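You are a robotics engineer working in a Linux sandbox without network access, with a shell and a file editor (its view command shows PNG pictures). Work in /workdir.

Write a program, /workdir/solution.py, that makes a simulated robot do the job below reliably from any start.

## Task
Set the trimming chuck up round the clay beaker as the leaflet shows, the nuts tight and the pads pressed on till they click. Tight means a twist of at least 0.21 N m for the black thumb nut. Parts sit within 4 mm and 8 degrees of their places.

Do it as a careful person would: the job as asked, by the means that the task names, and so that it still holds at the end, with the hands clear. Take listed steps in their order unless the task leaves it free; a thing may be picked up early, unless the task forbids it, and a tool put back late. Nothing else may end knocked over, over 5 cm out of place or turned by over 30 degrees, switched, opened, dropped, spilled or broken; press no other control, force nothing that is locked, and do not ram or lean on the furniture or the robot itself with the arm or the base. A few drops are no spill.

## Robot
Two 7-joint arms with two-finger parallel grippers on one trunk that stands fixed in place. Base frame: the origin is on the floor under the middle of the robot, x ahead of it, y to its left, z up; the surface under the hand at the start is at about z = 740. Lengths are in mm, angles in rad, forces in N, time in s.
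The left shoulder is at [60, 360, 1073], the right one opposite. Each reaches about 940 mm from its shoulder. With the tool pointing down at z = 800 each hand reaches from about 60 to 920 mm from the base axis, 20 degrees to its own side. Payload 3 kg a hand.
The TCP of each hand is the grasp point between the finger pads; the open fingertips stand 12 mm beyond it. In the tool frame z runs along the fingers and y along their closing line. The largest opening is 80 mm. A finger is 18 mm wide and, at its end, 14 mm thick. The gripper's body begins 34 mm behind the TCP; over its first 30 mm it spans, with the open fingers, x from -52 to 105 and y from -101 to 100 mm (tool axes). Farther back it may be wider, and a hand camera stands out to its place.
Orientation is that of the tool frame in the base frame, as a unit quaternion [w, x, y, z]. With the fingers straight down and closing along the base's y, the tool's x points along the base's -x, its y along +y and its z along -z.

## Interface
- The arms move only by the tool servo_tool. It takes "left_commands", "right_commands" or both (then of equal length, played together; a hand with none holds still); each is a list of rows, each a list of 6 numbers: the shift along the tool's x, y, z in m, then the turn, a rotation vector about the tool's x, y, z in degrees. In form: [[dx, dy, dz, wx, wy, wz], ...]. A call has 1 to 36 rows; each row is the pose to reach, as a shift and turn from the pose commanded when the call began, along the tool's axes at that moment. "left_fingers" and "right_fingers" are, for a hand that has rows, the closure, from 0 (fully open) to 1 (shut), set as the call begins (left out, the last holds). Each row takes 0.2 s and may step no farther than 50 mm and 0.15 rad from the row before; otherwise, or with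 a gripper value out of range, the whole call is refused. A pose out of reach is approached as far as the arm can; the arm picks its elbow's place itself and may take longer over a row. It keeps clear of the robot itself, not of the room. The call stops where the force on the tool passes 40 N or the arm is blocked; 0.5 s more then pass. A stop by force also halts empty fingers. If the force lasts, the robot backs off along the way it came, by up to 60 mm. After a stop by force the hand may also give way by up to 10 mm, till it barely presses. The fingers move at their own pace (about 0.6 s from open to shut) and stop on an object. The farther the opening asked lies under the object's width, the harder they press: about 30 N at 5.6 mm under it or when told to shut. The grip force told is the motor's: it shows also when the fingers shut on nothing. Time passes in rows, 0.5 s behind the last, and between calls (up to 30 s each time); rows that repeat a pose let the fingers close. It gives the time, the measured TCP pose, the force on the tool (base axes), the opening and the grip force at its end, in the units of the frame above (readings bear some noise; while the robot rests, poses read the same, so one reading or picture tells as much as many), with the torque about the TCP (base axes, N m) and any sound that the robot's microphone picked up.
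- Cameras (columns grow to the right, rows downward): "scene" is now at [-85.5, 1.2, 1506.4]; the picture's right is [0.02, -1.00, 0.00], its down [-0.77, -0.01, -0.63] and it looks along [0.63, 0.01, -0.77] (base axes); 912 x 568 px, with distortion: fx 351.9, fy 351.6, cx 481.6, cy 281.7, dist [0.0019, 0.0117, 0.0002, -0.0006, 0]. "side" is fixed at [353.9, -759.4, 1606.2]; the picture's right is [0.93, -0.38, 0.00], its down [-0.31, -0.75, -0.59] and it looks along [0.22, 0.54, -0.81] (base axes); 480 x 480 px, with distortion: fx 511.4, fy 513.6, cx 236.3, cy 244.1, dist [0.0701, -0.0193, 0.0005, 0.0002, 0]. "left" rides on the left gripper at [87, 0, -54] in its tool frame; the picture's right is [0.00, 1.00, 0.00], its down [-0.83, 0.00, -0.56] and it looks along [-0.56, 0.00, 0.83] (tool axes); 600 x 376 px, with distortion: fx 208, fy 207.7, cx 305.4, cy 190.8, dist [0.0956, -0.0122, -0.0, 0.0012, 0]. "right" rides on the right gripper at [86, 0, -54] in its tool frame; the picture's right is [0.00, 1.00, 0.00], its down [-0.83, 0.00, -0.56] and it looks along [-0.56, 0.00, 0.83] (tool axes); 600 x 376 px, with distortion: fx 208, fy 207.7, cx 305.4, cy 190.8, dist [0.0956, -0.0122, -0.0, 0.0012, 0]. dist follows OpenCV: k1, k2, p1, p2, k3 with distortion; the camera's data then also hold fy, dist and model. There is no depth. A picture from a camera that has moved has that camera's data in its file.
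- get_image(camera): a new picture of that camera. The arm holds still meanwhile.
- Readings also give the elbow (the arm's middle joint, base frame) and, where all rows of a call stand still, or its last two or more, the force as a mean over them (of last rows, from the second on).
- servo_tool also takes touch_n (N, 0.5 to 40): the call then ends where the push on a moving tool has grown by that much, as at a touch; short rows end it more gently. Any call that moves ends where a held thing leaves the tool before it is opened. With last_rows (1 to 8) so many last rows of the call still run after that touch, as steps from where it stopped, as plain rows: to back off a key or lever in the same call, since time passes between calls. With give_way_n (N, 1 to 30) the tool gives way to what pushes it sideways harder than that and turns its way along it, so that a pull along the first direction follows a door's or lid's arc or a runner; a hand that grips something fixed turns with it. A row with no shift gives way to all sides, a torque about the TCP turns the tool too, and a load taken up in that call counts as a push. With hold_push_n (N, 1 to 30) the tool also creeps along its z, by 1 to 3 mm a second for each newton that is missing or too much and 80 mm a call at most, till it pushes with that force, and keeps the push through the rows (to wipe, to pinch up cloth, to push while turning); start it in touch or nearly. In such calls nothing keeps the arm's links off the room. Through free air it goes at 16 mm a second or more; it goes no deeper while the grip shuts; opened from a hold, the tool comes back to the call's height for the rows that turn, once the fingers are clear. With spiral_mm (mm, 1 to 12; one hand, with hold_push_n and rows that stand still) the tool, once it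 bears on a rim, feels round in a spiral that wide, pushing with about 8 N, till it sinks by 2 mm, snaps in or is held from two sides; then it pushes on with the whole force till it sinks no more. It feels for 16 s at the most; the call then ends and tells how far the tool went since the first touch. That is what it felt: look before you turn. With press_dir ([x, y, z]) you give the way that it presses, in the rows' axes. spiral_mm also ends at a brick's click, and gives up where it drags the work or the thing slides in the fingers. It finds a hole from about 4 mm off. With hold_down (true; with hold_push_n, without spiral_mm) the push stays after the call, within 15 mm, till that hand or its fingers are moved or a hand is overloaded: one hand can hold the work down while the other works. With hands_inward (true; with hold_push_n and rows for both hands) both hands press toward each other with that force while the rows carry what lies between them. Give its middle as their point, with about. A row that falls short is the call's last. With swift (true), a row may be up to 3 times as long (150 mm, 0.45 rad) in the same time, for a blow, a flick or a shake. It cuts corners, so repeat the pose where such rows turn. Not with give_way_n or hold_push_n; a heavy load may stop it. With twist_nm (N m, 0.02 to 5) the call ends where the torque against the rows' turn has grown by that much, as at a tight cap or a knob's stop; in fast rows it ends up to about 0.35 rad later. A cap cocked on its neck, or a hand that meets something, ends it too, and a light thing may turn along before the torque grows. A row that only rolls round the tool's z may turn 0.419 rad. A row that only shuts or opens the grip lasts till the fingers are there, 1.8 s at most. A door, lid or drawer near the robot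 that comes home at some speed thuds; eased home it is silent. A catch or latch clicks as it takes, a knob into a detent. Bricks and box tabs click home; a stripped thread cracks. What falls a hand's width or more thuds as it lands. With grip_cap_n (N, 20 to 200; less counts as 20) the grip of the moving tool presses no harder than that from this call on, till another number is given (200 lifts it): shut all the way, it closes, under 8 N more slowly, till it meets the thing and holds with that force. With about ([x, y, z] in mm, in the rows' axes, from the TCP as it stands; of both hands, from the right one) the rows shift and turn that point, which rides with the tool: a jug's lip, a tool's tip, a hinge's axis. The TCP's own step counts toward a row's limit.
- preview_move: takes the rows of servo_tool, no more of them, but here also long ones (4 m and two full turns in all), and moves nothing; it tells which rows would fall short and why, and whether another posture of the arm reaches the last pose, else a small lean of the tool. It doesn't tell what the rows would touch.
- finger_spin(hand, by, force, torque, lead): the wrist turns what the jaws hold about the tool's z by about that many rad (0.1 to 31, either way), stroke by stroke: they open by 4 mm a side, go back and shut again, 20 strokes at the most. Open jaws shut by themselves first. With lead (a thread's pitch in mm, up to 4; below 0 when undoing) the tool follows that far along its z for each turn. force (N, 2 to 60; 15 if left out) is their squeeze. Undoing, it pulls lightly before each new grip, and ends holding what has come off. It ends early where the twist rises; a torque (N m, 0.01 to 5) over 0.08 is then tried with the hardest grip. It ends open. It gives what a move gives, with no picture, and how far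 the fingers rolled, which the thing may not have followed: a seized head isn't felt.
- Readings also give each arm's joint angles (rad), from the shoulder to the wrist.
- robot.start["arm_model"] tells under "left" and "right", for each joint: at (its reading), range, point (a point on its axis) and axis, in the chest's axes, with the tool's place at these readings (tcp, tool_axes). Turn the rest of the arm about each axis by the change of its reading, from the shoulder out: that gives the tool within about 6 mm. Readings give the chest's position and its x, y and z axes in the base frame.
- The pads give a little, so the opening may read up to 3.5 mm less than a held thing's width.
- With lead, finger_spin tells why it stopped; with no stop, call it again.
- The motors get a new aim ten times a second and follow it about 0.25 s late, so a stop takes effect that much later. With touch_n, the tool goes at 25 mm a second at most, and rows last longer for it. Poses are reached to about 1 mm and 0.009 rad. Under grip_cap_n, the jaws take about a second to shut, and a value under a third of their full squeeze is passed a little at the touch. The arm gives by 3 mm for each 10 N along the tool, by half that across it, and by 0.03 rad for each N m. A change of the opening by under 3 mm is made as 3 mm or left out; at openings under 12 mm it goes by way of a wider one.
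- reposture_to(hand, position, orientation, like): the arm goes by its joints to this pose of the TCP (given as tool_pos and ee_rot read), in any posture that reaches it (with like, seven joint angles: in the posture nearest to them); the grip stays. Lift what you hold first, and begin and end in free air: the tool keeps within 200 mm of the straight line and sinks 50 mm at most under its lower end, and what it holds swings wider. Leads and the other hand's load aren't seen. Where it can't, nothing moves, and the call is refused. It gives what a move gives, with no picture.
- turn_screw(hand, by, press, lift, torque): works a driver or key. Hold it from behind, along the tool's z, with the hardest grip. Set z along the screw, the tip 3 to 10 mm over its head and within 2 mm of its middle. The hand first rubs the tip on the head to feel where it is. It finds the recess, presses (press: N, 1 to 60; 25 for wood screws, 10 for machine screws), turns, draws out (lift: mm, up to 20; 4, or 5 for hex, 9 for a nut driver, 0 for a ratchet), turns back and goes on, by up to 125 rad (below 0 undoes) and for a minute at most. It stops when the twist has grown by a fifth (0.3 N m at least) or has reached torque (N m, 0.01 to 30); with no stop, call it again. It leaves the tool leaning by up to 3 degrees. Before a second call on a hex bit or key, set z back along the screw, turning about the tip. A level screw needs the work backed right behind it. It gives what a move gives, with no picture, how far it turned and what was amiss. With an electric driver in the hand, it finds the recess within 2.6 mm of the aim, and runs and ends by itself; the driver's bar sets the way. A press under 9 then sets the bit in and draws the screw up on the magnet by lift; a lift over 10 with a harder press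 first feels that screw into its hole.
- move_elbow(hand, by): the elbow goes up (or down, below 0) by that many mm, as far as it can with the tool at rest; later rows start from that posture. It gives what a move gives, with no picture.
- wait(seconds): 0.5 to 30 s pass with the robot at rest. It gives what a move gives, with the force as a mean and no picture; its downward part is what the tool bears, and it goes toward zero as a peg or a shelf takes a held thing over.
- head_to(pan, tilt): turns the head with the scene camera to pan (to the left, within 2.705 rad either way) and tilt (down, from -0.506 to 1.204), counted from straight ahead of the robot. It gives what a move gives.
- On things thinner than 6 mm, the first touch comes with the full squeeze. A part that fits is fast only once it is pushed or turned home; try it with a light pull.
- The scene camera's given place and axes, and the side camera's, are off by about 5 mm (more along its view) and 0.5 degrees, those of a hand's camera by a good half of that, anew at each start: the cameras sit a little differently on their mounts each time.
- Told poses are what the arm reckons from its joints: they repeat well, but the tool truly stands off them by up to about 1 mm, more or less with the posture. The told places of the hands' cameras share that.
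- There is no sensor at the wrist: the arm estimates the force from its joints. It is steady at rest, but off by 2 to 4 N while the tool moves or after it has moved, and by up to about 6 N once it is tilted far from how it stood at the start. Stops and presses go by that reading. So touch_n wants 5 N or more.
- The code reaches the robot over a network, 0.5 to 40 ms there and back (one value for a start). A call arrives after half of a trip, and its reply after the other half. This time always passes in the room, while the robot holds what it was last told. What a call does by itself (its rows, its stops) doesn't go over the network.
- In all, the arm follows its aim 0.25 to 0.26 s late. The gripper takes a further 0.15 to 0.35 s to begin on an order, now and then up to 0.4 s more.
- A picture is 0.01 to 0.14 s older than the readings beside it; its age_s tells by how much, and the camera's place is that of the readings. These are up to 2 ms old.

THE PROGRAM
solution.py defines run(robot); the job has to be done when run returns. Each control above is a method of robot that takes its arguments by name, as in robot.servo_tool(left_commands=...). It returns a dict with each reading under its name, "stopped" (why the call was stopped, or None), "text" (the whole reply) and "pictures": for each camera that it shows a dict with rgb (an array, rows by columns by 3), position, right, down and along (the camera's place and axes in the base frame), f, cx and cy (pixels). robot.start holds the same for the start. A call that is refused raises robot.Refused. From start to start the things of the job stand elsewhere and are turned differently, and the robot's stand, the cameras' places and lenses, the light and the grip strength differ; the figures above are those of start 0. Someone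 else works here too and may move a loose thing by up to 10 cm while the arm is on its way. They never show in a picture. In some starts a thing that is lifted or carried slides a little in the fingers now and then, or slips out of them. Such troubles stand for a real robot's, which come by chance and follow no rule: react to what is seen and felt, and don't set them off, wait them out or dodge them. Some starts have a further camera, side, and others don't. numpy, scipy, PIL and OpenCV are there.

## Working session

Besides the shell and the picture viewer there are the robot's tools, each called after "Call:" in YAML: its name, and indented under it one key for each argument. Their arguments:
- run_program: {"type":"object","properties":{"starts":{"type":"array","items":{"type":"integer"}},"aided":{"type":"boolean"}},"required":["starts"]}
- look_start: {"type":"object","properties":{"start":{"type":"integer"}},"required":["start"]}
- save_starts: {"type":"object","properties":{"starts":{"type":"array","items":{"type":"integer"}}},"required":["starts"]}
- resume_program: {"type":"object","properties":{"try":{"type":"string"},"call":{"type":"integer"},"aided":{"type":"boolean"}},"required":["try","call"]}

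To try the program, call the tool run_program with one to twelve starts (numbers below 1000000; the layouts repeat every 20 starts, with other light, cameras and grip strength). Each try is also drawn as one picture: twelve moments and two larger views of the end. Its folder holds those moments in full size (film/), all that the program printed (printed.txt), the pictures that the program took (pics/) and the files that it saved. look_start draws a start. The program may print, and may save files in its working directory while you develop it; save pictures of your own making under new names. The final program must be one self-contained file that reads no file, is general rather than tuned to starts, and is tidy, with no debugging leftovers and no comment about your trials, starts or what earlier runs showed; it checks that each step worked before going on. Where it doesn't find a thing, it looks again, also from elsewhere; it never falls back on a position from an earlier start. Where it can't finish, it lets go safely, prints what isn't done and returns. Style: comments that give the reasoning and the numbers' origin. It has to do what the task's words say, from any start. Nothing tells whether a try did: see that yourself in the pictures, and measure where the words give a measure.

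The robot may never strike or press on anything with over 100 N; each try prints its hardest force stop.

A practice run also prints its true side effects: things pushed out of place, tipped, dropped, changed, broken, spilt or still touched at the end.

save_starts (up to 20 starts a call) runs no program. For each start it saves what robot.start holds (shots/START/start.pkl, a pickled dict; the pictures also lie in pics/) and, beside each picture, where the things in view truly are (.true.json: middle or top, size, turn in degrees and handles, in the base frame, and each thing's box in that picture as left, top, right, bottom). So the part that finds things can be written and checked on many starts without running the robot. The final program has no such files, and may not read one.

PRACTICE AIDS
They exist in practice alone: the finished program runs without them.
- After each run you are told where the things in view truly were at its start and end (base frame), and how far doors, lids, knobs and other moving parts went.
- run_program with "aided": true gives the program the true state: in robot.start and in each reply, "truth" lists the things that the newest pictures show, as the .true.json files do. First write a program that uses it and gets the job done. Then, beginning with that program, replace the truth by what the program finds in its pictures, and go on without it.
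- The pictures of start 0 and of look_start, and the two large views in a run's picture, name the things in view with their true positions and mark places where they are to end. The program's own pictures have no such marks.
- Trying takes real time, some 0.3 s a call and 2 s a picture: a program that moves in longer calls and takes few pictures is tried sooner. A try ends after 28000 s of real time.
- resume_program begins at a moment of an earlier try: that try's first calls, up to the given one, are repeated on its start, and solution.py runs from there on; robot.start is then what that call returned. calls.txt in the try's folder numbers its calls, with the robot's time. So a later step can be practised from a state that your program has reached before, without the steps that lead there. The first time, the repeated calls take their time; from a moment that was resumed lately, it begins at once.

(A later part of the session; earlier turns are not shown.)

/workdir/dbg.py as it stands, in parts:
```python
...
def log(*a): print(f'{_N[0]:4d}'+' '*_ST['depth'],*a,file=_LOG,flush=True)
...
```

View /workdir/tmp/h1.png

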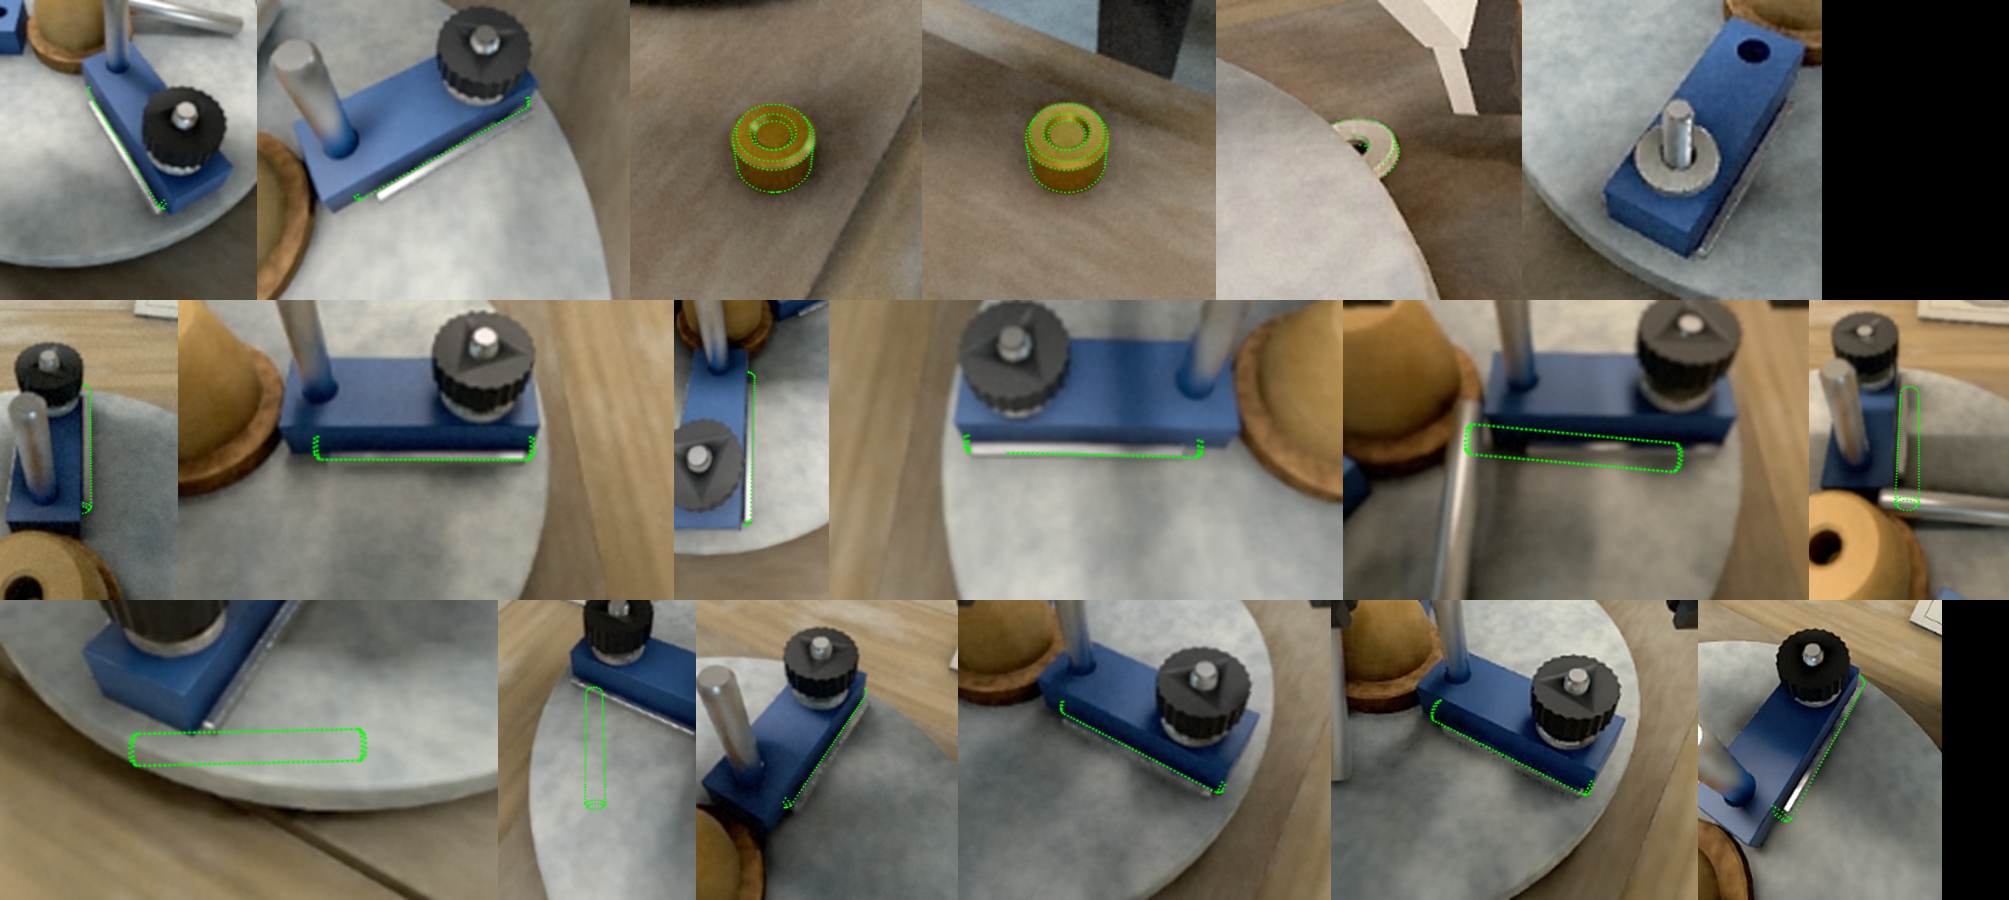

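```bash
cd /workdir && cat > tmp/sl.py <<'E'
import glob,re,numpy as np
n=0
for f in sorted(glob.glob('runs/0[12][0-9]_*/log.txt')):
    L=open(f).read().split('\n')
    for i,l in enumerate(L):
        if '> take ' in l: tk=l; n+=1
        if 'grip_cap' in l: g=l
        if 'left the tool' in l:
            P=lambda x:(float(re.search(r' t(\d+) ',x).group(1)),np.array(re.search(r'\[(.*?)\]',x).group(1).split(),float))
            (t0,p0),(t1,p1)=P(g),P(l); to=np.array(re.findall(r'\[(.*?)\]',tk)[1].split(),float)
            if any('INJECT' in x for x in L[i-2:i]): continue
            print(f[5:17],re.search(r'take \w+ ([a-z ]+) at',tk).group(1),re.search(r'lean.* b \d+',tk).group(0),f'dt {t1-t0:.0f} up {p1[2]-p0[2]:.0f} away {np.linalg.norm((p1-p0)[:2]):.0f} left {np.linalg.norm((p1-to)[:2]):.0f}',re.search(r' w[\d.]+',l).group(0))
print(n)
E
./py tmp/sl.py; sed -n '618,779p' runs/028_start129/log.txt | grep -v "fingers': 0.51\|l 2 t" | cut -c1-235 | head -60
```

```text
015_start12/ thumb nut lean 5 b 5 dt 4 up 106 away 155 left 59  w0.0
015_start6/l cork mat lean 0 b 0 dt 4 up 108 away 132 left 104  w0.0
015_start7/l cone lean 10 b 10 dt 3 up 106 away 1 left 233  w33.8
 459 > tighten thumb nut[609.4  23.8 818.4] t0 thumb nut@[609.3  23.3 810.7]
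 460  . servo l 1 t724 [608.7  23.9 861.4] F [-0.2  0.4 -2. ] Tz-0.01 w54.4 y-61.49  
 462  . servo l 1 t727 [608.9  23.4 851.6] F [-0.4 -0.9 -0.1] Tz0.35 w39.2 y3.55  
 463  . servo l 1 t727 [608.7  23.6 851.9] F [-0.1 -0.8  0.1] Tz0.33 w39.2 y3.55  
 464  . pic 91 left
 464  chuck plate [-0.3  1.   0.4  0.   0.  -0.3] a0.63
 465  . servo l 6 t729 [609.4  23.9 821.8] F [ 0.8 -0.6  0.7] Tz0.15 w39.2 y3.55 {'touch_n': 9} 
 467  . servo l 1 t731 [609.5  24.7 822.1] F [0.  2.1 0.4] Tz0.12 w30.0 y3.55 {'grip_cap_n': 200, 'left_fingers': 1.0} 
 468  . servo l 20 t736 [608.8  24.4 821.5] F [0.5 1.5 0.8] Tz0.34 w30.0 y-155.63 {'twist_nm': 0.3} ['stopped in row 20 (left hand): the torque grew by the amount asked; the commanded pose is now the measured one']
 470  . servo l 20 t742 [609.3  24.1 822.5] F [ 0.  -0.1 -1.2] Tz0.06 w39.2 y3.78  
 472  . servo l 1 t744 [609.1  24.6 822.5] F [-0.7  2.4  0.4] Tz-0.04 w27.2 y3.09 {'grip_cap_n': 200, 'left_fingers': 1.0} 
 494  . servo l 8 t766 [608.7  23.4 821.7] F [ 0.4  0.4 -1.6] Tz0.19 w39.2 y3.55  
 496  . servo l 1 t768 [608.9  23.8 822.7] F [ 1.  -0.9 -2.1] Tz0.13 w28.8 y3.44 {'grip_cap_n': 200, 'left_fingers': 1.0} 
 497  . servo l 20 t771 [609.4  24.3 822.3] F [-0.2  0.5 -0.9] Tz0.25 w28.8 y-102.34 {'twist_nm': 0.3} ['stopped in row 15 (left hand): the torque grew by the amount asked; the commanded pose is now the measured one']
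 499  . servo l 14 t775 [609.1  23.5 821.9] F [-1.1 -0.4 -1.2] Tz0.12 w38.8 y3.67  
 501  . servo l 1 t777 [608.8  23.9 822. ] F [-0.6 -2.4 -1.6] Tz0.13 w28.8 y2.86 {'grip_cap_n': 200, 'left_fingers': 1.0} 
 523  . servo l 8 t798 [608.9  24.  822.5] F [ 0.  -0.5 -1.6] Tz0.21 w38.8 y3.78  
 525  . servo l 1 t800 [608.7  23.9 822.3] F [-0.2 -0.3 -0.4] Tz0.20 w27.2 y3.09 {'grip_cap_n': 200, 'left_fingers': 1.0} 
 526  . servo l 20 t805 [609.9  23.9 821.9] F [-2.1 -0.3  1.1] Tz0.17 w27.2 y-156.23 {'twist_nm': 0.3} 
 528  . servo l 20 t810 [608.5  23.6 822.9] F [-0.1 -0.4 -0.5] Tz0.11 w39.2 y3.67  
 530  . servo l 1 t812 [609.2  23.9 821.7] F [-1.5  0.  -0.3] Tz0.05 w28.8 y3.21 {'grip_cap_n': 200, 'left_fingers': 1.0} 
 531  . servo l 20 t815 [609.2  24.1 821.5] F [ 0.  -1.  -1.1] Tz0.25 w28.8 y-54.00 {'twist_nm': 0.3} ['stopped in row 8 (left hand): the torque grew by the amount asked; the commanded pose is now the measured one']
 533  . servo l 8 t818 [609.3  24.  822. ] F [ 0.   0.2 -1.5] Tz0.10 w39.2 y3.32  
 535  . servo l 1 t820 [608.3  24.3 821.9] F [-0.3 -1.  -2. ] Tz0.11 w28.0 y3.67 {'grip_cap_n': 200, 'left_fingers': 1.0} 
 558  . servo l 8 t842 [608.8  24.  821.7] F [-0.2 -0.5 -0.6] Tz0.19 w38.8 y4.01  
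 559  . servo l 6 t844 [608.8  24.2 851.9] F [-0.3 -0.5 -3.1] Tz0.04 w38.8 y3.78  
 561  . pic 92 left
 561  chuck plate [ 0.1 -0.8  0.  -0.   0.   0.1] a0.63
 561  !! Mishap('the thumb nut is stiff before it is down') 0.33@804 0.71@808 0.68@809
 561 strokes SS-S nut z 808.3
 562 . servo l 4 t847 [608.6  23.9 871.9] F [-0.8  0.3 -2.7] Tz0.05 w60.0 y3.78  
 562 > take_stock
 562 > tighten thumb nut[609.8  23.6 816.7] t1 thumb nut@[609.2  23.3 811.2]
 564  . servo l 1 t849 [609.3  23.7 852.1] F [-0.5 -0.7  0.3] Tz0.19 w38.8 y3.44  
 565  . servo l 1 t850 [609.3  23.7 852.3] F [-0.4 -0.8  0.4] Tz0.19 w38.8 y3.44  
 566  . pic 93 left
 566  chuck plate [ 0.  -0.1 -0.  -0.   0.   0.2] a0.59
 567  . servo l 7 t852 [609.1  23.2 822.2] F [ 0.  -1.3 -0.5] Tz0.33 w38.8 y3.44 {'touch_n': 9} 
 569  . servo l 1 t854 [609.   23.7 822. ] F [-1.  -0.7 -0.2] Tz0.33 w28.8 y3.44 {'grip_cap_n': 200, 'left_fingers': 1.0} 
 570  . servo l 20 t858 [609.6  23.9 821.3] F [-1.7 -0.1 -1. ] Tz0.06 w28.4 y-156.35 {'twist_nm': 0.3} 
 572  . servo l 20 t864 [609.8  22.8 821.8] F [-1.1  0.7 -2.2] Tz0.15 w39.6 y3.78  
 574  . servo l 1 t866 [608.5  23.4 821.9] F [ 1.2 -1.  -1.8] Tz0.19 w28.4 y3.55 {'grip_cap_n': 200, 'left_fingers': 1.0} 
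 575  . servo l 20 t871 [610.3  23.9 821.2] F [ 3.5 -1.7 -0.3] Tz-0.01 w28.4 y-156.93 {'twist_nm': 0.3} 
 577  . servo l 21 t877 [608.1  23.4 822.4] F [-0.8  0.  -1.6] Tz0.01 w39.2 y3.90  
 579  . servo l 1 t879 [609.1  23.7 822.3] F [-0.1 -0.8 -1.3] Tz0.08 w28.8 y3.21 {'grip_cap_n': 200, 'left_fingers': 1.0} 
 580  . servo l 20 t882 [609.2  24.  822.1] F [-0.1 -1.3 -0.6] Tz0.21 w28.8 y-44.05 {'twist_nm': 0.3} ['stopped in row 7 (left hand): the torque grew by the amount asked; the commanded pose is now the measured one']
 582  . servo l 6 t885 [608.9  23.1 822.2] F [-1.  -1.7 -1.2] Tz0.12 w39.2 y3.67  
 584  . servo l 1 t887 [609.4  23.6 822.3] F [-1.3 -1.1 -0.8] Tz0.22 w29.2 y2.98 {'grip_cap_n': 200, 'left_fingers': 1.0} 
 607  . servo l 8 t909 [609.7  23.1 822.4] F [-0.4  0.  -1. ] Tz0.06 w39.2 y3.67  
 608  . servo l 6 t910 [609.4  23.8 852.2] F [-0.4 -1.1 -4.1] Tz0.07 w39.2 y3.78  
 610  . pic 94 left
 610  chuck plate [-0.1 -0.2 -0.  -0.   0.  -0.3] a0.62
 610  = True 0.76@806 0.73@807 0.67@808
 610 strokes --S nut z 806.5Traceback (most recent call last):
  File "/workdir/tmp/sl.py", line 10, in <module>
    (t0,p0),(t1,p1)=P(g),P(l); to=np.array(re.findall(r'\[(.*?)\]',tk)[1].split(),float)
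                         ~^^^
  File "/workdir/tmp/sl.py", line 9, in <lambda>
    P=lambda x:(float(re.search(r' t(\d+) ',x).group(1)),np.array(re.search(r'\[(.*?)\]',x).group(1).split(),float))
                      ^^^^^^^^^^^^^^^^^^^^^^^^^^^^^^
AttributeError: 'NoneType' object has no attribute 'group'
```

```bash
cd /workdir && cat > tmp/tw.py <<'E'
import glob,re,sys,numpy as np
for f in sorted(sum((glob.glob(f'runs/{p}*/log.txt') for p in sys.argv[1:]),[])):
    L=open(f).read().split('\n'); on=False
    for i,l in enumerate(L):
        if '> tighten' in l: on=True; out=[]; turned=0; ys=[]; slow=0
        if not on: continue
        if ' strokes ' in l: on=False; print(f[5:17],l.split('strokes')[1],' '.join(out)); continue
        m=re.search(r'Tz(\S+) w(\S+) y(\S+)',l)
        if not m: continue
        tz,w,y=map(float,m.groups())
        if 'grip_cap' in l: ys=[y]; slow=0; T=[tz]
        elif "fingers': 0.51" in l and ys:
            sp=(ys[-1]-y+180)%360-180; turned+=(ys[0]-ys[-1]+90)%360-90
            if slow: out.append(f'[{turned:.0f} n{slow} s{sp:.2f} T{T[-1]-tz:.2f}]')
            ys=[]
        elif ys: ys.append(y); T.append(tz); slow+='twist_nm' not in l
E
./py tmp/tw.py 028 024 | cut -c1-230; sed -n '/^ 584/,/^ 607/p' runs/028_start129/log.txt | cut -c1-120
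```

```text
024_start40/  -------------S nut z 803.7 [2244 n5 s0.62 T0.37]
024_start40/  -------------S nut z 803.6 [2211 n1 s1.03 T0.42]
024_start40/  --------------S nut z 803.3 [2298 n20 s0.00 T0.00] [2365 n4 s0.51 T0.22]
024_start41/  --------------------S nut z 804.0 [2175 n1 s0.60 T0.19]
024_start41/  ----S----SS--S nut z 803.4 [717 n20 s0.00 T0.02] [1577 n21 s0.00 T0.05] [1727 n20 s0.00 T0.01] [2204 n13 s0.99 T0.30]
024_start41/  -------------SSS nut z 804.0 [2249 n14 s0.48 T0.43] [2257 n2 s-0.12 T0.53] [2263 n1 s0.57 T0.35]
024_start43/  --S--S-S-----S nut z 803.9 [455 n20 s0.00 T0.01] [919 n21 s0.00 T-0.08] [1238 n20 s0.00 T0.02] [2201 n12 s0.58 T0.16]
024_start43/  -------------S nut z 804.7 [2205 n6 s0.58 T0.33]
024_start43/  ----SS-------S nut z 804.7 [760 n20 s0.01 T-0.07] [934 n21 s-0.05 T0.02] [2226 n11 s1.17 T0.37]
024_start47/  S--SS----------S nut z 803.3 [129 n21 s0.00 T-0.12] [561 n20 s0.00 T-0.03] [728 n20 s-0.03 T0.01] [2216 n8 s0.57 T0.35]
024_start47/  --S-----------S nut z 804.1 [396 n20 s0.00 T0.04] [2212 n3 s0.98 T0.36]
024_start47/  -------S-----S nut z 803.1 [1278 n20 s0.00 T0.01] [2171 n3 s0.69 T0.22]
024_start48/  S-----SSS-----SS nut z 803.8 [210 n20 s0.00 T0.03] [1138 n20 s0.00 T-0.05] [1251 n21 s0.00 T-0.11] [1321 n21 s0.00 T0.00] [2176 n7 s0.47 T0.21] [2206 n9 s0.57 T0.25]
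024_start48/  ---------S----SS nut z 804.2 [1538 n20 s0.00 T0.02] [2205 n5 s0.45 T0.42] [2234 n5 s0.57 T0.26]
024_start48/  --S--S-----S-SS nut z 803.9 [444 n20 s0.00 T0.03] [911 n20 s0.00 T-0.02] [1806 n20 s0.09 T-0.09] [2089 n20 s0.00 T0.01] [2200 n4 s0.50 T0.10]
024_start49/  --S-S--------SS nut z 803.8 [485 n20 s0.00 T0.00] [743 n21 s0.00 T0.00] [2090 n21 s0.00 T-0.01] [2185 n4 s1.15 T0.33]
024_start49/  S------S------S nut z 804.3 [84 n21 s0.00 T0.02] [1158 n20 s0.00 T0.03] [2179 n7 s0.70 T0.28]
024_start49/  -------------S nut z 804.7 [2179 n3 s0.80 T0.18]
024_start52/  -------------S nut z 803.9 [2211 n4 s0.98 T0.40]
024_start52/  ---------S--S-S nut z 804.1 [1565 n20 s0.00 T0.01] [1996 n20 s0.00 T-0.09] [2184 n5 s0.51 T0.51]
024_start52/  -------------SS nut z 804.4 [2177 n2 s0.46 T0.27] [2195 n4 s0.93 T0.44]
024_start53/  -----------S-S nut z 803.9 [1898 n21 s0.00 T0.00] [2207 n6 s1.13 T0.67]
024_start53/  -------------S nut z 804.3 [2199 n5 s1.02 T0.53]
024_start53/  -------------S nut z 803.4 [2179 n2 s0.57 T0.22]
024_start54/  -------------S nut z 803.7 [2198 n6 s0.68 T0.20]
024_start54/  -------------S nut z 804.1 [2191 n3 s0.61 T0.22]
024_start54/  -------------S nut z 803.2 [2213 n4 s0.69 T0.32]
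024_start57/  ------S----------------S nut z 804.6 [655 n20 s0.00 T0.04] [2149 n8 s0.52 T0.11]
024_start57/  --S-------S--SS nut z 804.4 [399 n21 s0.00 T0.04] [1692 n20 s0.00 T-0.01] [2085 n21 s0.00 T-0.05] [2197 n1 s0.61 T0.15]
024_start57/  -----------S-S nut z 803.3 [1882 n20 s0.00 T-0.04] [2222 n8 s0.92 T0.46]
024_start58/  -------------SS nut z 803.9 [2209 n14 s0.47 T0.42] [2222 n4 s1.03 T0.53]
024_start58/  --S---------S-S nut z 804.1 [413 n21 s0.00 T0.07] [1938 n20 s0.00 T0.05] [2167 n3 s0.81 T0.26]
024_start58/  --------S----S nut z 803.7 [1465 n20 s0.00 T-0.01] [2207 n10 s0.70 T0.35]
024_start59/  -S--S-----S-S-SS nut z 803.7 [290 n21 s0.00 T0.00] [689 n20 s0.00 T0.01] [1679 n20 s0.00 T0.02] [1975 n20 s0.00 T0.01] [2188 n9 s0.46 T0.33] [2192 n1 s0.57 T0.32]
024_start59/  -------------S nut z 804.2 [2213 n3 s0.98 T0.44]
024_start59/  -----S--S--S-S nut z 804.5 [976 n21 s0.00 T0.09] [1439 n21 s0.00 T0.01] [1868 n20 s0.00 T0.01] [2182 n4 s0.57 T0.43]
028_start120  --------S--S-SSSSS nut z 803.7 [1449 n20 s0.00 T0.02] [1953 n21 s0.00 T-0.03] [2171 n4 s0.11 T0.28] [2200 n5 s0.11 T0.23] [2219 n6 s0.47 T0.49] [2234 n5 s0.11 T0.27] [2268 n6 s0.62 T0.38]
028_start120  -------------S nut z 803.4 [2188 n4 s1.13 T0.62]
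028_start120  -------------S nut z 804.9 [2204 n11 s0.62 T0.31]
028_start121  ------------------------S nut z 803.7 [2154 n8 s0.92 T0.55]
028_start121  ---S----S----SSSSS nut z 804.2 [621 n20 s0.00 T0.01] [1388 n21 s0.00 T0.05] [2182 n4 s0.12 T0.20] [2202 n1 s0.46 T0.19] [2222 n6 s0.46 T0.13] [2265 n8 s0.45 T0.31] [2298 n1 s1.15 T0.62]
028_start121  -------------SS nut z 803.9 [2194 n1 s0.48 T0.25] [2199 n1 s0.59 T0.35]
028_start123  -------------S nut z 803.7 [2222 n17 s0.62 T0.34]
028_start123  S-------------S nut z 804.1 [82 n20 s0.00 T0.05] [2190 n5 s0.51 T0.21]
028_start123  -------------S nut z 803.0 [2220 n10 s0.58 T0.36]
028_start124  -----S--------S nut z 804.0 [876 n20 s0.00 T-0.03] [2203 n6 s0.51 T0.47]
028_start124  S-S--S------S nut z 804.7 [220 n20 s0.10 T-0.01] [600 n20 s0.00 T0.14] [1047 n20 s-0.16 T-0.01] [2187 n10 s0.59 T0.18]
028_start124  --S-----------S nut z 803.9 [405 n21 s0.00 T-0.04] [2185 n2 s0.61 T0.25]
028_start125  ----S--S-S-S-S nut z 804.0 [795 n20 s0.00 T0.02] [1337 n21 s0.00 T0.00] [1682 n21 s0.00 T-0.05] [1979 n20 s0.00 T-0.01] [2220 n6 s0.51 T0.29]
028_start125  -------------S nut z 803.8 [2209 n12 s0.62 T0.39]
028_start125  S----SS----S nut z 804.4 [173 n20 s0.00 T-0.12] [1033 n20 s0.00 T0.00] [1115 n20 s0.00 T0.06] [1956 n20 s0.48 T-0.03]
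028_start127  -S--S------S---S nut z 803.6 [318 n20 s0.00 T-0.12] [710 n21 s0.00 T0.15] [1674 n21 s0.00 T-0.16] [2203 n9 s0.83 T0.44]
028_start127  -------------SS nut z 802.9 [2193 n3 s0.15 T0.53] [2209 n3 s0.98 T0.45]
028_start127  -------------S nut z 803.6 [2198 n5 s1.15 T0.69]
028_start129  SS-S nut z 808.3 [219 n20 s0.00 T0.05] [384 n20 s0.10 T0.01] [664 n21 s0.52 T0.03]
028_start129  --S nut z 806.5 [430 n21 s0.51 T0.06]
028_start129  --S---SSS---SS nut z 803.3 [411 n20 s0.00 T-0.01] [971 n21 s0.41 T-0.04] [1149 n21 s0.00 T0.01] [1315 n21 s0.00 T0.01] [1985 n21 s0.10 T0.07] [2179 n13 s0.51 T0.37]
028_start129  -------------SS nut z 803.1 [2171 n1 s0.47 T0.35] [2174 n1 s1.16 T0.45]
028_start131  ----------S--S nut z 803.9 [1805 n20 s0.00 T-0.04] [2220 n10 s0.59 T0.26]
028_start131  ----S--------S nut z 804.1 [823 n20 s0.00 T0.01] [2214 n4 s0.80 T0.42]
028_start131  -------------S nut z 803.6 [2186 n3 s1.05 T0.23]
028_start132  --------SS--SS nut z 804.6 [1355 n21 s0.00 T0.03] [1531 n20 s0.00 T0.01] [2055 n20 s0.00 T0.01] [2223 n9 s0.52 T-0.01]
028_start132  -------------S nut z 804.2 [2184 n3 s1.16 T0.34]
028_start132  -------------SS nut z 803.7 [2207 n3 s0.45 T0.20] [2229 n4 s0.57 T0.38]
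028_start136  -------------S nut z 804.3 [2186 n3 s0.62 T0.45]
028_start136  --S----------S nut z 804.3 [417 n21 s0.00 T0.00] [2187 n4 s1.09 T0.38]
028_start136  -------------S nut z 802.8 [2185 n3 s0.57 T0.09]
028_start138  -------------S nut z 804.1 [2219 n2 s1.15 T0.22]
028_start138  -------------S nut z 803.9 [2260 n17 s0.57 T0.29]
028_start138  -------------S nut z 804.5 [2212 n7 s0.58 T0.34]
 584  . servo l 1 t887 [609.4  23.6 822.3] F [-1.3 -1.1 -0.8] Tz0.22 w29.2 y2.98 {'grip_cap_n': 200, 'left_fingers': 1.0
 585  . servo l 2 t888 [609.4  23.6 822.3] F [-1.  -1.5 -2. ] Tz0.14 w29.2 y0.34  
 586  . servo l 2 t888 [609.4  23.6 822.2] F [-1.  -1.4 -1.9] Tz0.17 w29.2 y-2.75  
 587  . servo l 2 t889 [609.4  23.6 822.2] F [-1.  -0.1 -0.2] Tz0.12 w29.2 y-5.73  
 588  . servo l 2 t890 [609.4  23.6 822.2] F [-0.7 -1.1 -1.4] Tz0.20 w29.2 y-8.72  
 589  . servo l 2 t891 [609.4  23.6 822.2] F [-1.4 -0.6 -1.6] Tz0.11 w29.2 y-11.59  
 590  . servo l 2 t892 [609.4  23.6 822.2] F [-1.   0.6 -0.6] Tz0.15 w29.2 y-14.70  
 591  . servo l 2 t893 [609.4  23.6 822.2] F [-0.3  0.2 -0.7] Tz0.01 w29.2 y-17.83  
 592  . servo l 2 t894 [609.4  23.6 822.2] F [-0.8 -1.4 -1.3] Tz0.09 w29.2 y-20.51  
 593  . servo l 2 t895 [609.4  23.6 822.2] F [-0.3 -0.5 -1.7] Tz0.05 w29.2 y-23.65  
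 594  . servo l 2 t896 [609.4  23.6 822.2] F [-1.  -0.7 -1. ] Tz-0.02 w29.2 y-26.49  
 595  . servo l 2 t897 [609.3  23.6 822.1] F [-0.6  0.7 -1.3] Tz-0.13 w29.2 y-29.55  
 596  . servo l 2 t898 [609.3  23.6 822.1] F [-0.3 -0.5 -1. ] Tz-0.13 w29.2 y-32.52  
 597  . servo l 2 t898 [609.3  23.6 822.1] F [-0.4 -0.3 -0.9] Tz-0.08 w29.2 y-35.64  
 598  . servo l 2 t899 [609.3  23.6 822.1] F [-0.6 -1.3 -1.5] Tz-0.18 w29.2 y-38.65  
 599  . servo l 2 t900 [609.3  23.6 822.1] F [-2.3 -0.2 -1.1] Tz-0.11 w29.2 y-41.84  
 600  . servo l 2 t901 [609.3  23.6 822.1] F [-0.8 -1.4 -1. ] Tz0.01 w29.2 y-44.67  
 601  . servo l 2 t902 [609.3  23.6 822.1] F [-1.1 -1.  -1.9] Tz-0.12 w29.2 y-47.54  
 602  . servo l 2 t903 [609.3  23.6 822.1] F [-1.6 -1.2 -0.9] Tz0.04 w29.2 y-50.82  
 603  . servo l 2 t904 [609.3  23.6 822. ] F [-1.3 -0.1 -1.2] Tz0.18 w29.2 y-53.75  
 604  . servo l 2 t905 [609.3  23.6 822. ] F [-1.  -0.7 -2.2] Tz0.12 w29.2 y-56.46  
 605  . servo l 2 t906 [609.3  23.6 822. ] F [-0.4  0.1 -1. ] Tz0.14 w29.2 y-59.49  
 606  . servo l 1 t907 [609.3  23.5 822. ] F [-0.9  0.  -1.7] Tz0.08 w39.2 y-60.00 {'left_fingers': 0.51} 
 607  . servo l 8 t909 [609.7  23.1 822.4] F [-0.4  0.  -1. ] Tz0.06 w39.2 y3.67  
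```

```bash
cd /workdir && cat > tmp/tw2.py <<'E'
import glob,re,sys,numpy as np
for f in sorted(sum((glob.glob(f'runs/{p}*/log.txt') for p in sys.argv[1:]),[])):
    L=open(f).read().split('\n'); on=False
    for i,l in enumerate(L):
        if '> tighten' in l: on=True; out=[]; turned=0; ys=[]; slow=0
        if not on: continue
        if ' strokes ' in l:
            on=False; print(f[5:17]); [print('    ',o) for t,o in out if t>2120]; continue
        m=re.search(r'Tz(\S+) w(\S+) y(\S+)',l)
        if not m: continue
        tz,w,y=map(float,m.groups())
        if 'grip_cap' in l: ys=[y]; slow=0; T=[tz]; W=[w]
        elif "fingers': 0.51" in l and ys:
            sp=(ys[-1]-y+180)%360-180; d=(ys[0]-ys[-1]+90)%360-90; turned+=d
            if slow:
                lag=[(yy-ys[0]+3*k+180)%360-180 for k,yy in enumerate(ys)]
                out.append((turned,f'slow lag '+' '.join(f'{x:.1f}' for x in lag[1:][-8:])+f' | w {W[0]}..'+' '.join(f'{x:.1f}' for x in W[1:][-3:])+' | T '+' '.join(f'{x:.2f}' for x in T[-6:])+f' > {tz:.2f} s{sp:.2f}'))
            else: out.append((turned,f'fast {d:.0f} w {W[0]}>{W[-1]} T {T[0]}>{T[-1]}>{tz} s{sp:.2f}'))
            ys=[]
        elif ys: ys.append(y); T.append(tz); W.append(w); slow+='twist_nm' not in l
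E
./py tmp/tw2.py 028_start12[0134] 028_start13[26] | cut -c1-200; cat exp2.py | head -40; ls runs | grep "^01[01]"
```

```text
028_start120
     fast 47 w 27.3>27.0 T 0.01>0.04>-0.05 s0.00
     slow lag 0.1 0.4 0.6 0.8 | w 27.3..27.0 27.0 27.0 | T -0.24 0.15 0.02 0.23 0.30 > 0.02 s0.11
     fast 15 w 28.5>27.0 T -0.03>-0.45>-0.01 s0.00
     slow lag 0.6 0.4 0.3 -0.0 0.8 | w 28.8..27.9 27.3 27.0 | T -0.01 0.26 0.13 0.20 -0.03 0.26 > 0.03 s0.11
     fast 2 w 28.8>28.2 T 0.01>-0.23>0.1 s-0.47
     slow lag 0.5 0.0 0.2 0.5 0.6 0.7 | w 28.5..27.0 27.0 27.0 | T 0.06 -0.05 -0.12 0.34 0.25 0.41 > -0.08 s0.47
     fast 1 w 28.8>28.5 T -0.2>-0.31>-0.08 s-0.47
     slow lag 0.2 0.4 0.0 0.5 0.9 | w 28.5..27.3 27.0 27.0 | T -0.32 0.01 -0.02 -0.24 0.22 0.29 > 0.02 s0.11
     fast 16 w 28.8>27.0 T -0.17>-0.52>-0.1 s-0.77
     slow lag 0.0 0.2 -0.2 -0.2 -0.2 0.4 | w 28.8..27.6 27.3 27.0 | T -0.01 0.21 0.13 -0.12 -0.05 0.37 > -0.01 s0.62
028_start120
     fast 95 w 28.5>28.2 T 0.08>-0.06>-0.05 s0.11
     slow lag 0.4 0.6 0.6 0.8 | w 27.3..27.3 27.3 27.3 | T -0.06 0.39 0.45 0.59 0.62 > 0.00 s1.13
028_start120
     fast 91 w 29.1>29.1 T 0.15>-0.11>0.12 s-0.48
     slow lag 0.5 0.4 0.4 0.3 0.2 0.1 -0.4 0.5 | w 29.1..27.9 27.3 27.0 | T 0.47 0.23 0.16 0.29 0.05 0.39 > 0.08 s0.62
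028_start121
     fast 22 w 27.4>27.0 T 0.04>-0.47>-0.1 s-0.68
     slow lag 0.4 0.4 0.1 0.3 0.1 -0.2 0.2 1.0 | w 29.0..27.5 27.2 27.0 | T 0.10 0.02 -0.18 -0.13 0.05 0.27 > -0.28 s0.92
028_start121
     fast 143 w 27.5>27.2 T -0.14>-0.19>-0.14 s0.00
     slow lag -0.2 -0.1 0.3 0.5 | w 28.3..27.4 27.2 27.2 | T 0.10 -0.09 -0.18 0.11 0.18 > -0.02 s0.12
     fast 17 w 28.6>27.0 T -0.1>-0.4>-0.08 s-0.12
     slow lag 0.7 | w 29.0..29.0 | T -0.28 0.05 > -0.14 s0.46
     fast 4 w 29.0>28.0 T -0.23>0.02>0.02 s0.00
     slow lag 0.2 0.0 0.3 0.6 0.5 0.8 | w 28.5..27.2 27.2 27.0 | T -0.11 -0.33 -0.20 -0.07 0.04 0.00 > -0.13 s0.46
     fast 19 w 29.0>27.0 T 0.03>-0.42>-0.19 s0.00
     slow lag 0.1 -0.1 0.0 -0.2 -0.5 -0.0 0.1 0.5 | w 29.1..27.2 27.0 27.0 | T 0.15 -0.15 -0.10 0.05 0.21 0.24 > -0.07 s0.45
     fast 31 w 29.1>27.2 T -0.13>-0.26>0.01 s-1.03
     slow lag 0.9 | w 28.8..29.0 | T 0.10 0.40 > -0.22 s1.15
028_start121
     fast 112 w 29.0>29.1 T 0.02>-0.23>0.03 s-0.83
     slow lag 0.9 | w 27.0..27.0 | T 0.09 0.35 > 0.10 s0.48
     fast 3 w 27.4>27.0 T -0.07>-0.14>0.03 s-0.36
     slow lag 0.8 | w 27.4..27.2 | T -0.04 0.39 > 0.04 s0.59
028_start123
     fast 92 w 28.7>28.1 T -0.04>0.1>0.04 s0.00
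     slow lag 0.5 0.1 0.0 0.1 0.1 -0.0 -0.3 0.5 | w 27.7..27.7 27.4 27.1 | T 0.10 -0.05 -0.05 -0.08 -0.16 0.36 > 0.02 s0.62
028_start123
     fast 160 w 29.0>29.0 T -0.01>0.08>0.05 s0.00
     fast 13 w 28.1>27.1 T -0.02>0.25>0.18 s0.00
     slow lag 0.4 0.1 0.4 0.2 0.8 | w 28.7..27.7 27.1 27.1 | T -0.01 0.19 0.07 -0.02 0.11 0.33 > 0.12 s0.51
028_start123
     fast 109 w 27.7>27.1 T -0.09>-0.13>0.09 s-0.16
     slow lag 0.1 -0.2 -0.2 -0.3 -0.2 0.2 0.2 0.5 | w 29.0..27.1 27.1 27.1 | T 0.03 -0.16 -0.16 0.03 0.15 0.35 > -0.01 s0.58
028_start124
     fast 160 w 27.7>27.5 T 0.02>0.02>0.02 s0.00
     fast 29 w 29.0>28.8 T 0.14>-0.17>0.06 s-0.25
     slow lag 0.5 0.3 0.3 0.0 0.3 0.7 | w 29.0..27.5 27.4 27.2 | T 0.36 0.07 0.20 0.16 0.19 0.64 > 0.17 s0.51
028_start124
     fast 150 w 27.9>27.4 T -0.1>-0.03>-0.03 s0.00
     slow lag 0.5 0.7 0.6 0.1 0.3 0.2 0.5 0.7 | w 29.0..27.4 27.4 27.4 | T 0.05 -0.10 -0.08 -0.03 0.22 0.18 > 0.00 s0.59
028_start124
     fast 160 w 28.4>28.3 T 0.1>0.31>0.0 s-0.45
     fast 15 w 28.6>28.4 T 0.12>0.16>0.21 s0.00
     slow lag -0.1 0.7 | w 27.7..27.4 27.2 | T 0.06 -0.02 0.25 > 0.00 s0.61
028_start132
     fast 142 w 29.3>29.0 T 0.16>0.03>0.23 s-0.45
     slow lag 0.5 0.3 0.1 0.1 0.1 -0.3 -0.4 0.3 | w 29.3..27.8 27.4 27.1 | T 0.19 0.12 0.09 0.29 0.07 0.32 > 0.33 s0.52
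028_start132
     fast 96 w 27.1>27.1 T 0.27>-0.01>0.18 s-0.15
     slow lag -0.2 0.5 0.7 | w 27.8..27.4 27.1 27.1 | T 0.11 0.16 0.56 0.69 > 0.35 s1.16
028_start132
     fast 118 w 29.3>29.0 T 0.04>-0.03>0.07 s-0.51
     slow lag 0.6 0.6 0.7 | w 27.4..27.1 27.1 27.1 | T -0.12 0.25 0.20 0.14 > -0.06 s0.45
     fast 12 w 28.3>27.1 T -0.09>-0.27>0.1 s-0.45
     slow lag -0.1 -0.1 -0.2 0.7 | w 28.6..27.8 27.4 27.1 | T 0.06 -0.02 -0.13 -0.02 0.44 > 0.06 s0.57
028_start136
     fast 97 w 28.9>28.9 T 0.09>-0.22>-0.1 s0.00
     slow lag 0.4 0.5 0.7 | w 28.9..28.9 28.9 28.9 | T 0.15 0.20 0.33 0.77 > 0.32 s0.62
028_start136
     fast 159 w 28.9>28.9 T 0.13>-0.21>0.11 s-0.46
     slow lag 0.0 0.6 0.6 0.9 | w 27.5..27.0 27.0 27.0 | T 0.15 0.28 0.22 0.42 0.44 > 0.06 s1.09
028_start136
     fast 98 w 27.8>27.0 T -0.03>-0.37>-0.09 s0.00
     slow lag 0.1 0.1 0.7 | w 28.1..27.8 27.3 27.0 | T -0.21 0.16 -0.23 0.14 > 0.05 s0.57
def run(robot):
    L,R=shim(robot,5)
    for i in range(3):
        R.note(robot.finger_spin(hand='right',by=31,force=15,torque=0.3,lead=1.25)); R.aim=R.tool; say('spin',R); print(R.reply['stopped'],R.joints)
        if R.reply['stopped'] or len(R.reply['text'].split('strokes')[1])>6: break
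    R.look()
    R.move(pose(R.aim[:3,3],attitude(90))); R.play([R.aim]*3); say('back',R)
    R.grip(0); say('grip',R)
    for i in range(16):
        n=R.aim@pose(rotation=turn(Z,4)); R.play([n,n,n]); R.aim=n; print(i,R.reply[R.side+'_torque'],R.force,strain_of(R.tool,n,np.zeros(3)),R.opening,[l for l in R.reply['text'].split('\n') if 'sound' in l or 'stop' in l])
    R.grip(45); say('open',R); R.move(shifted(R.aim,(0,0,50))); R.look()
010_start5
011_start5
```

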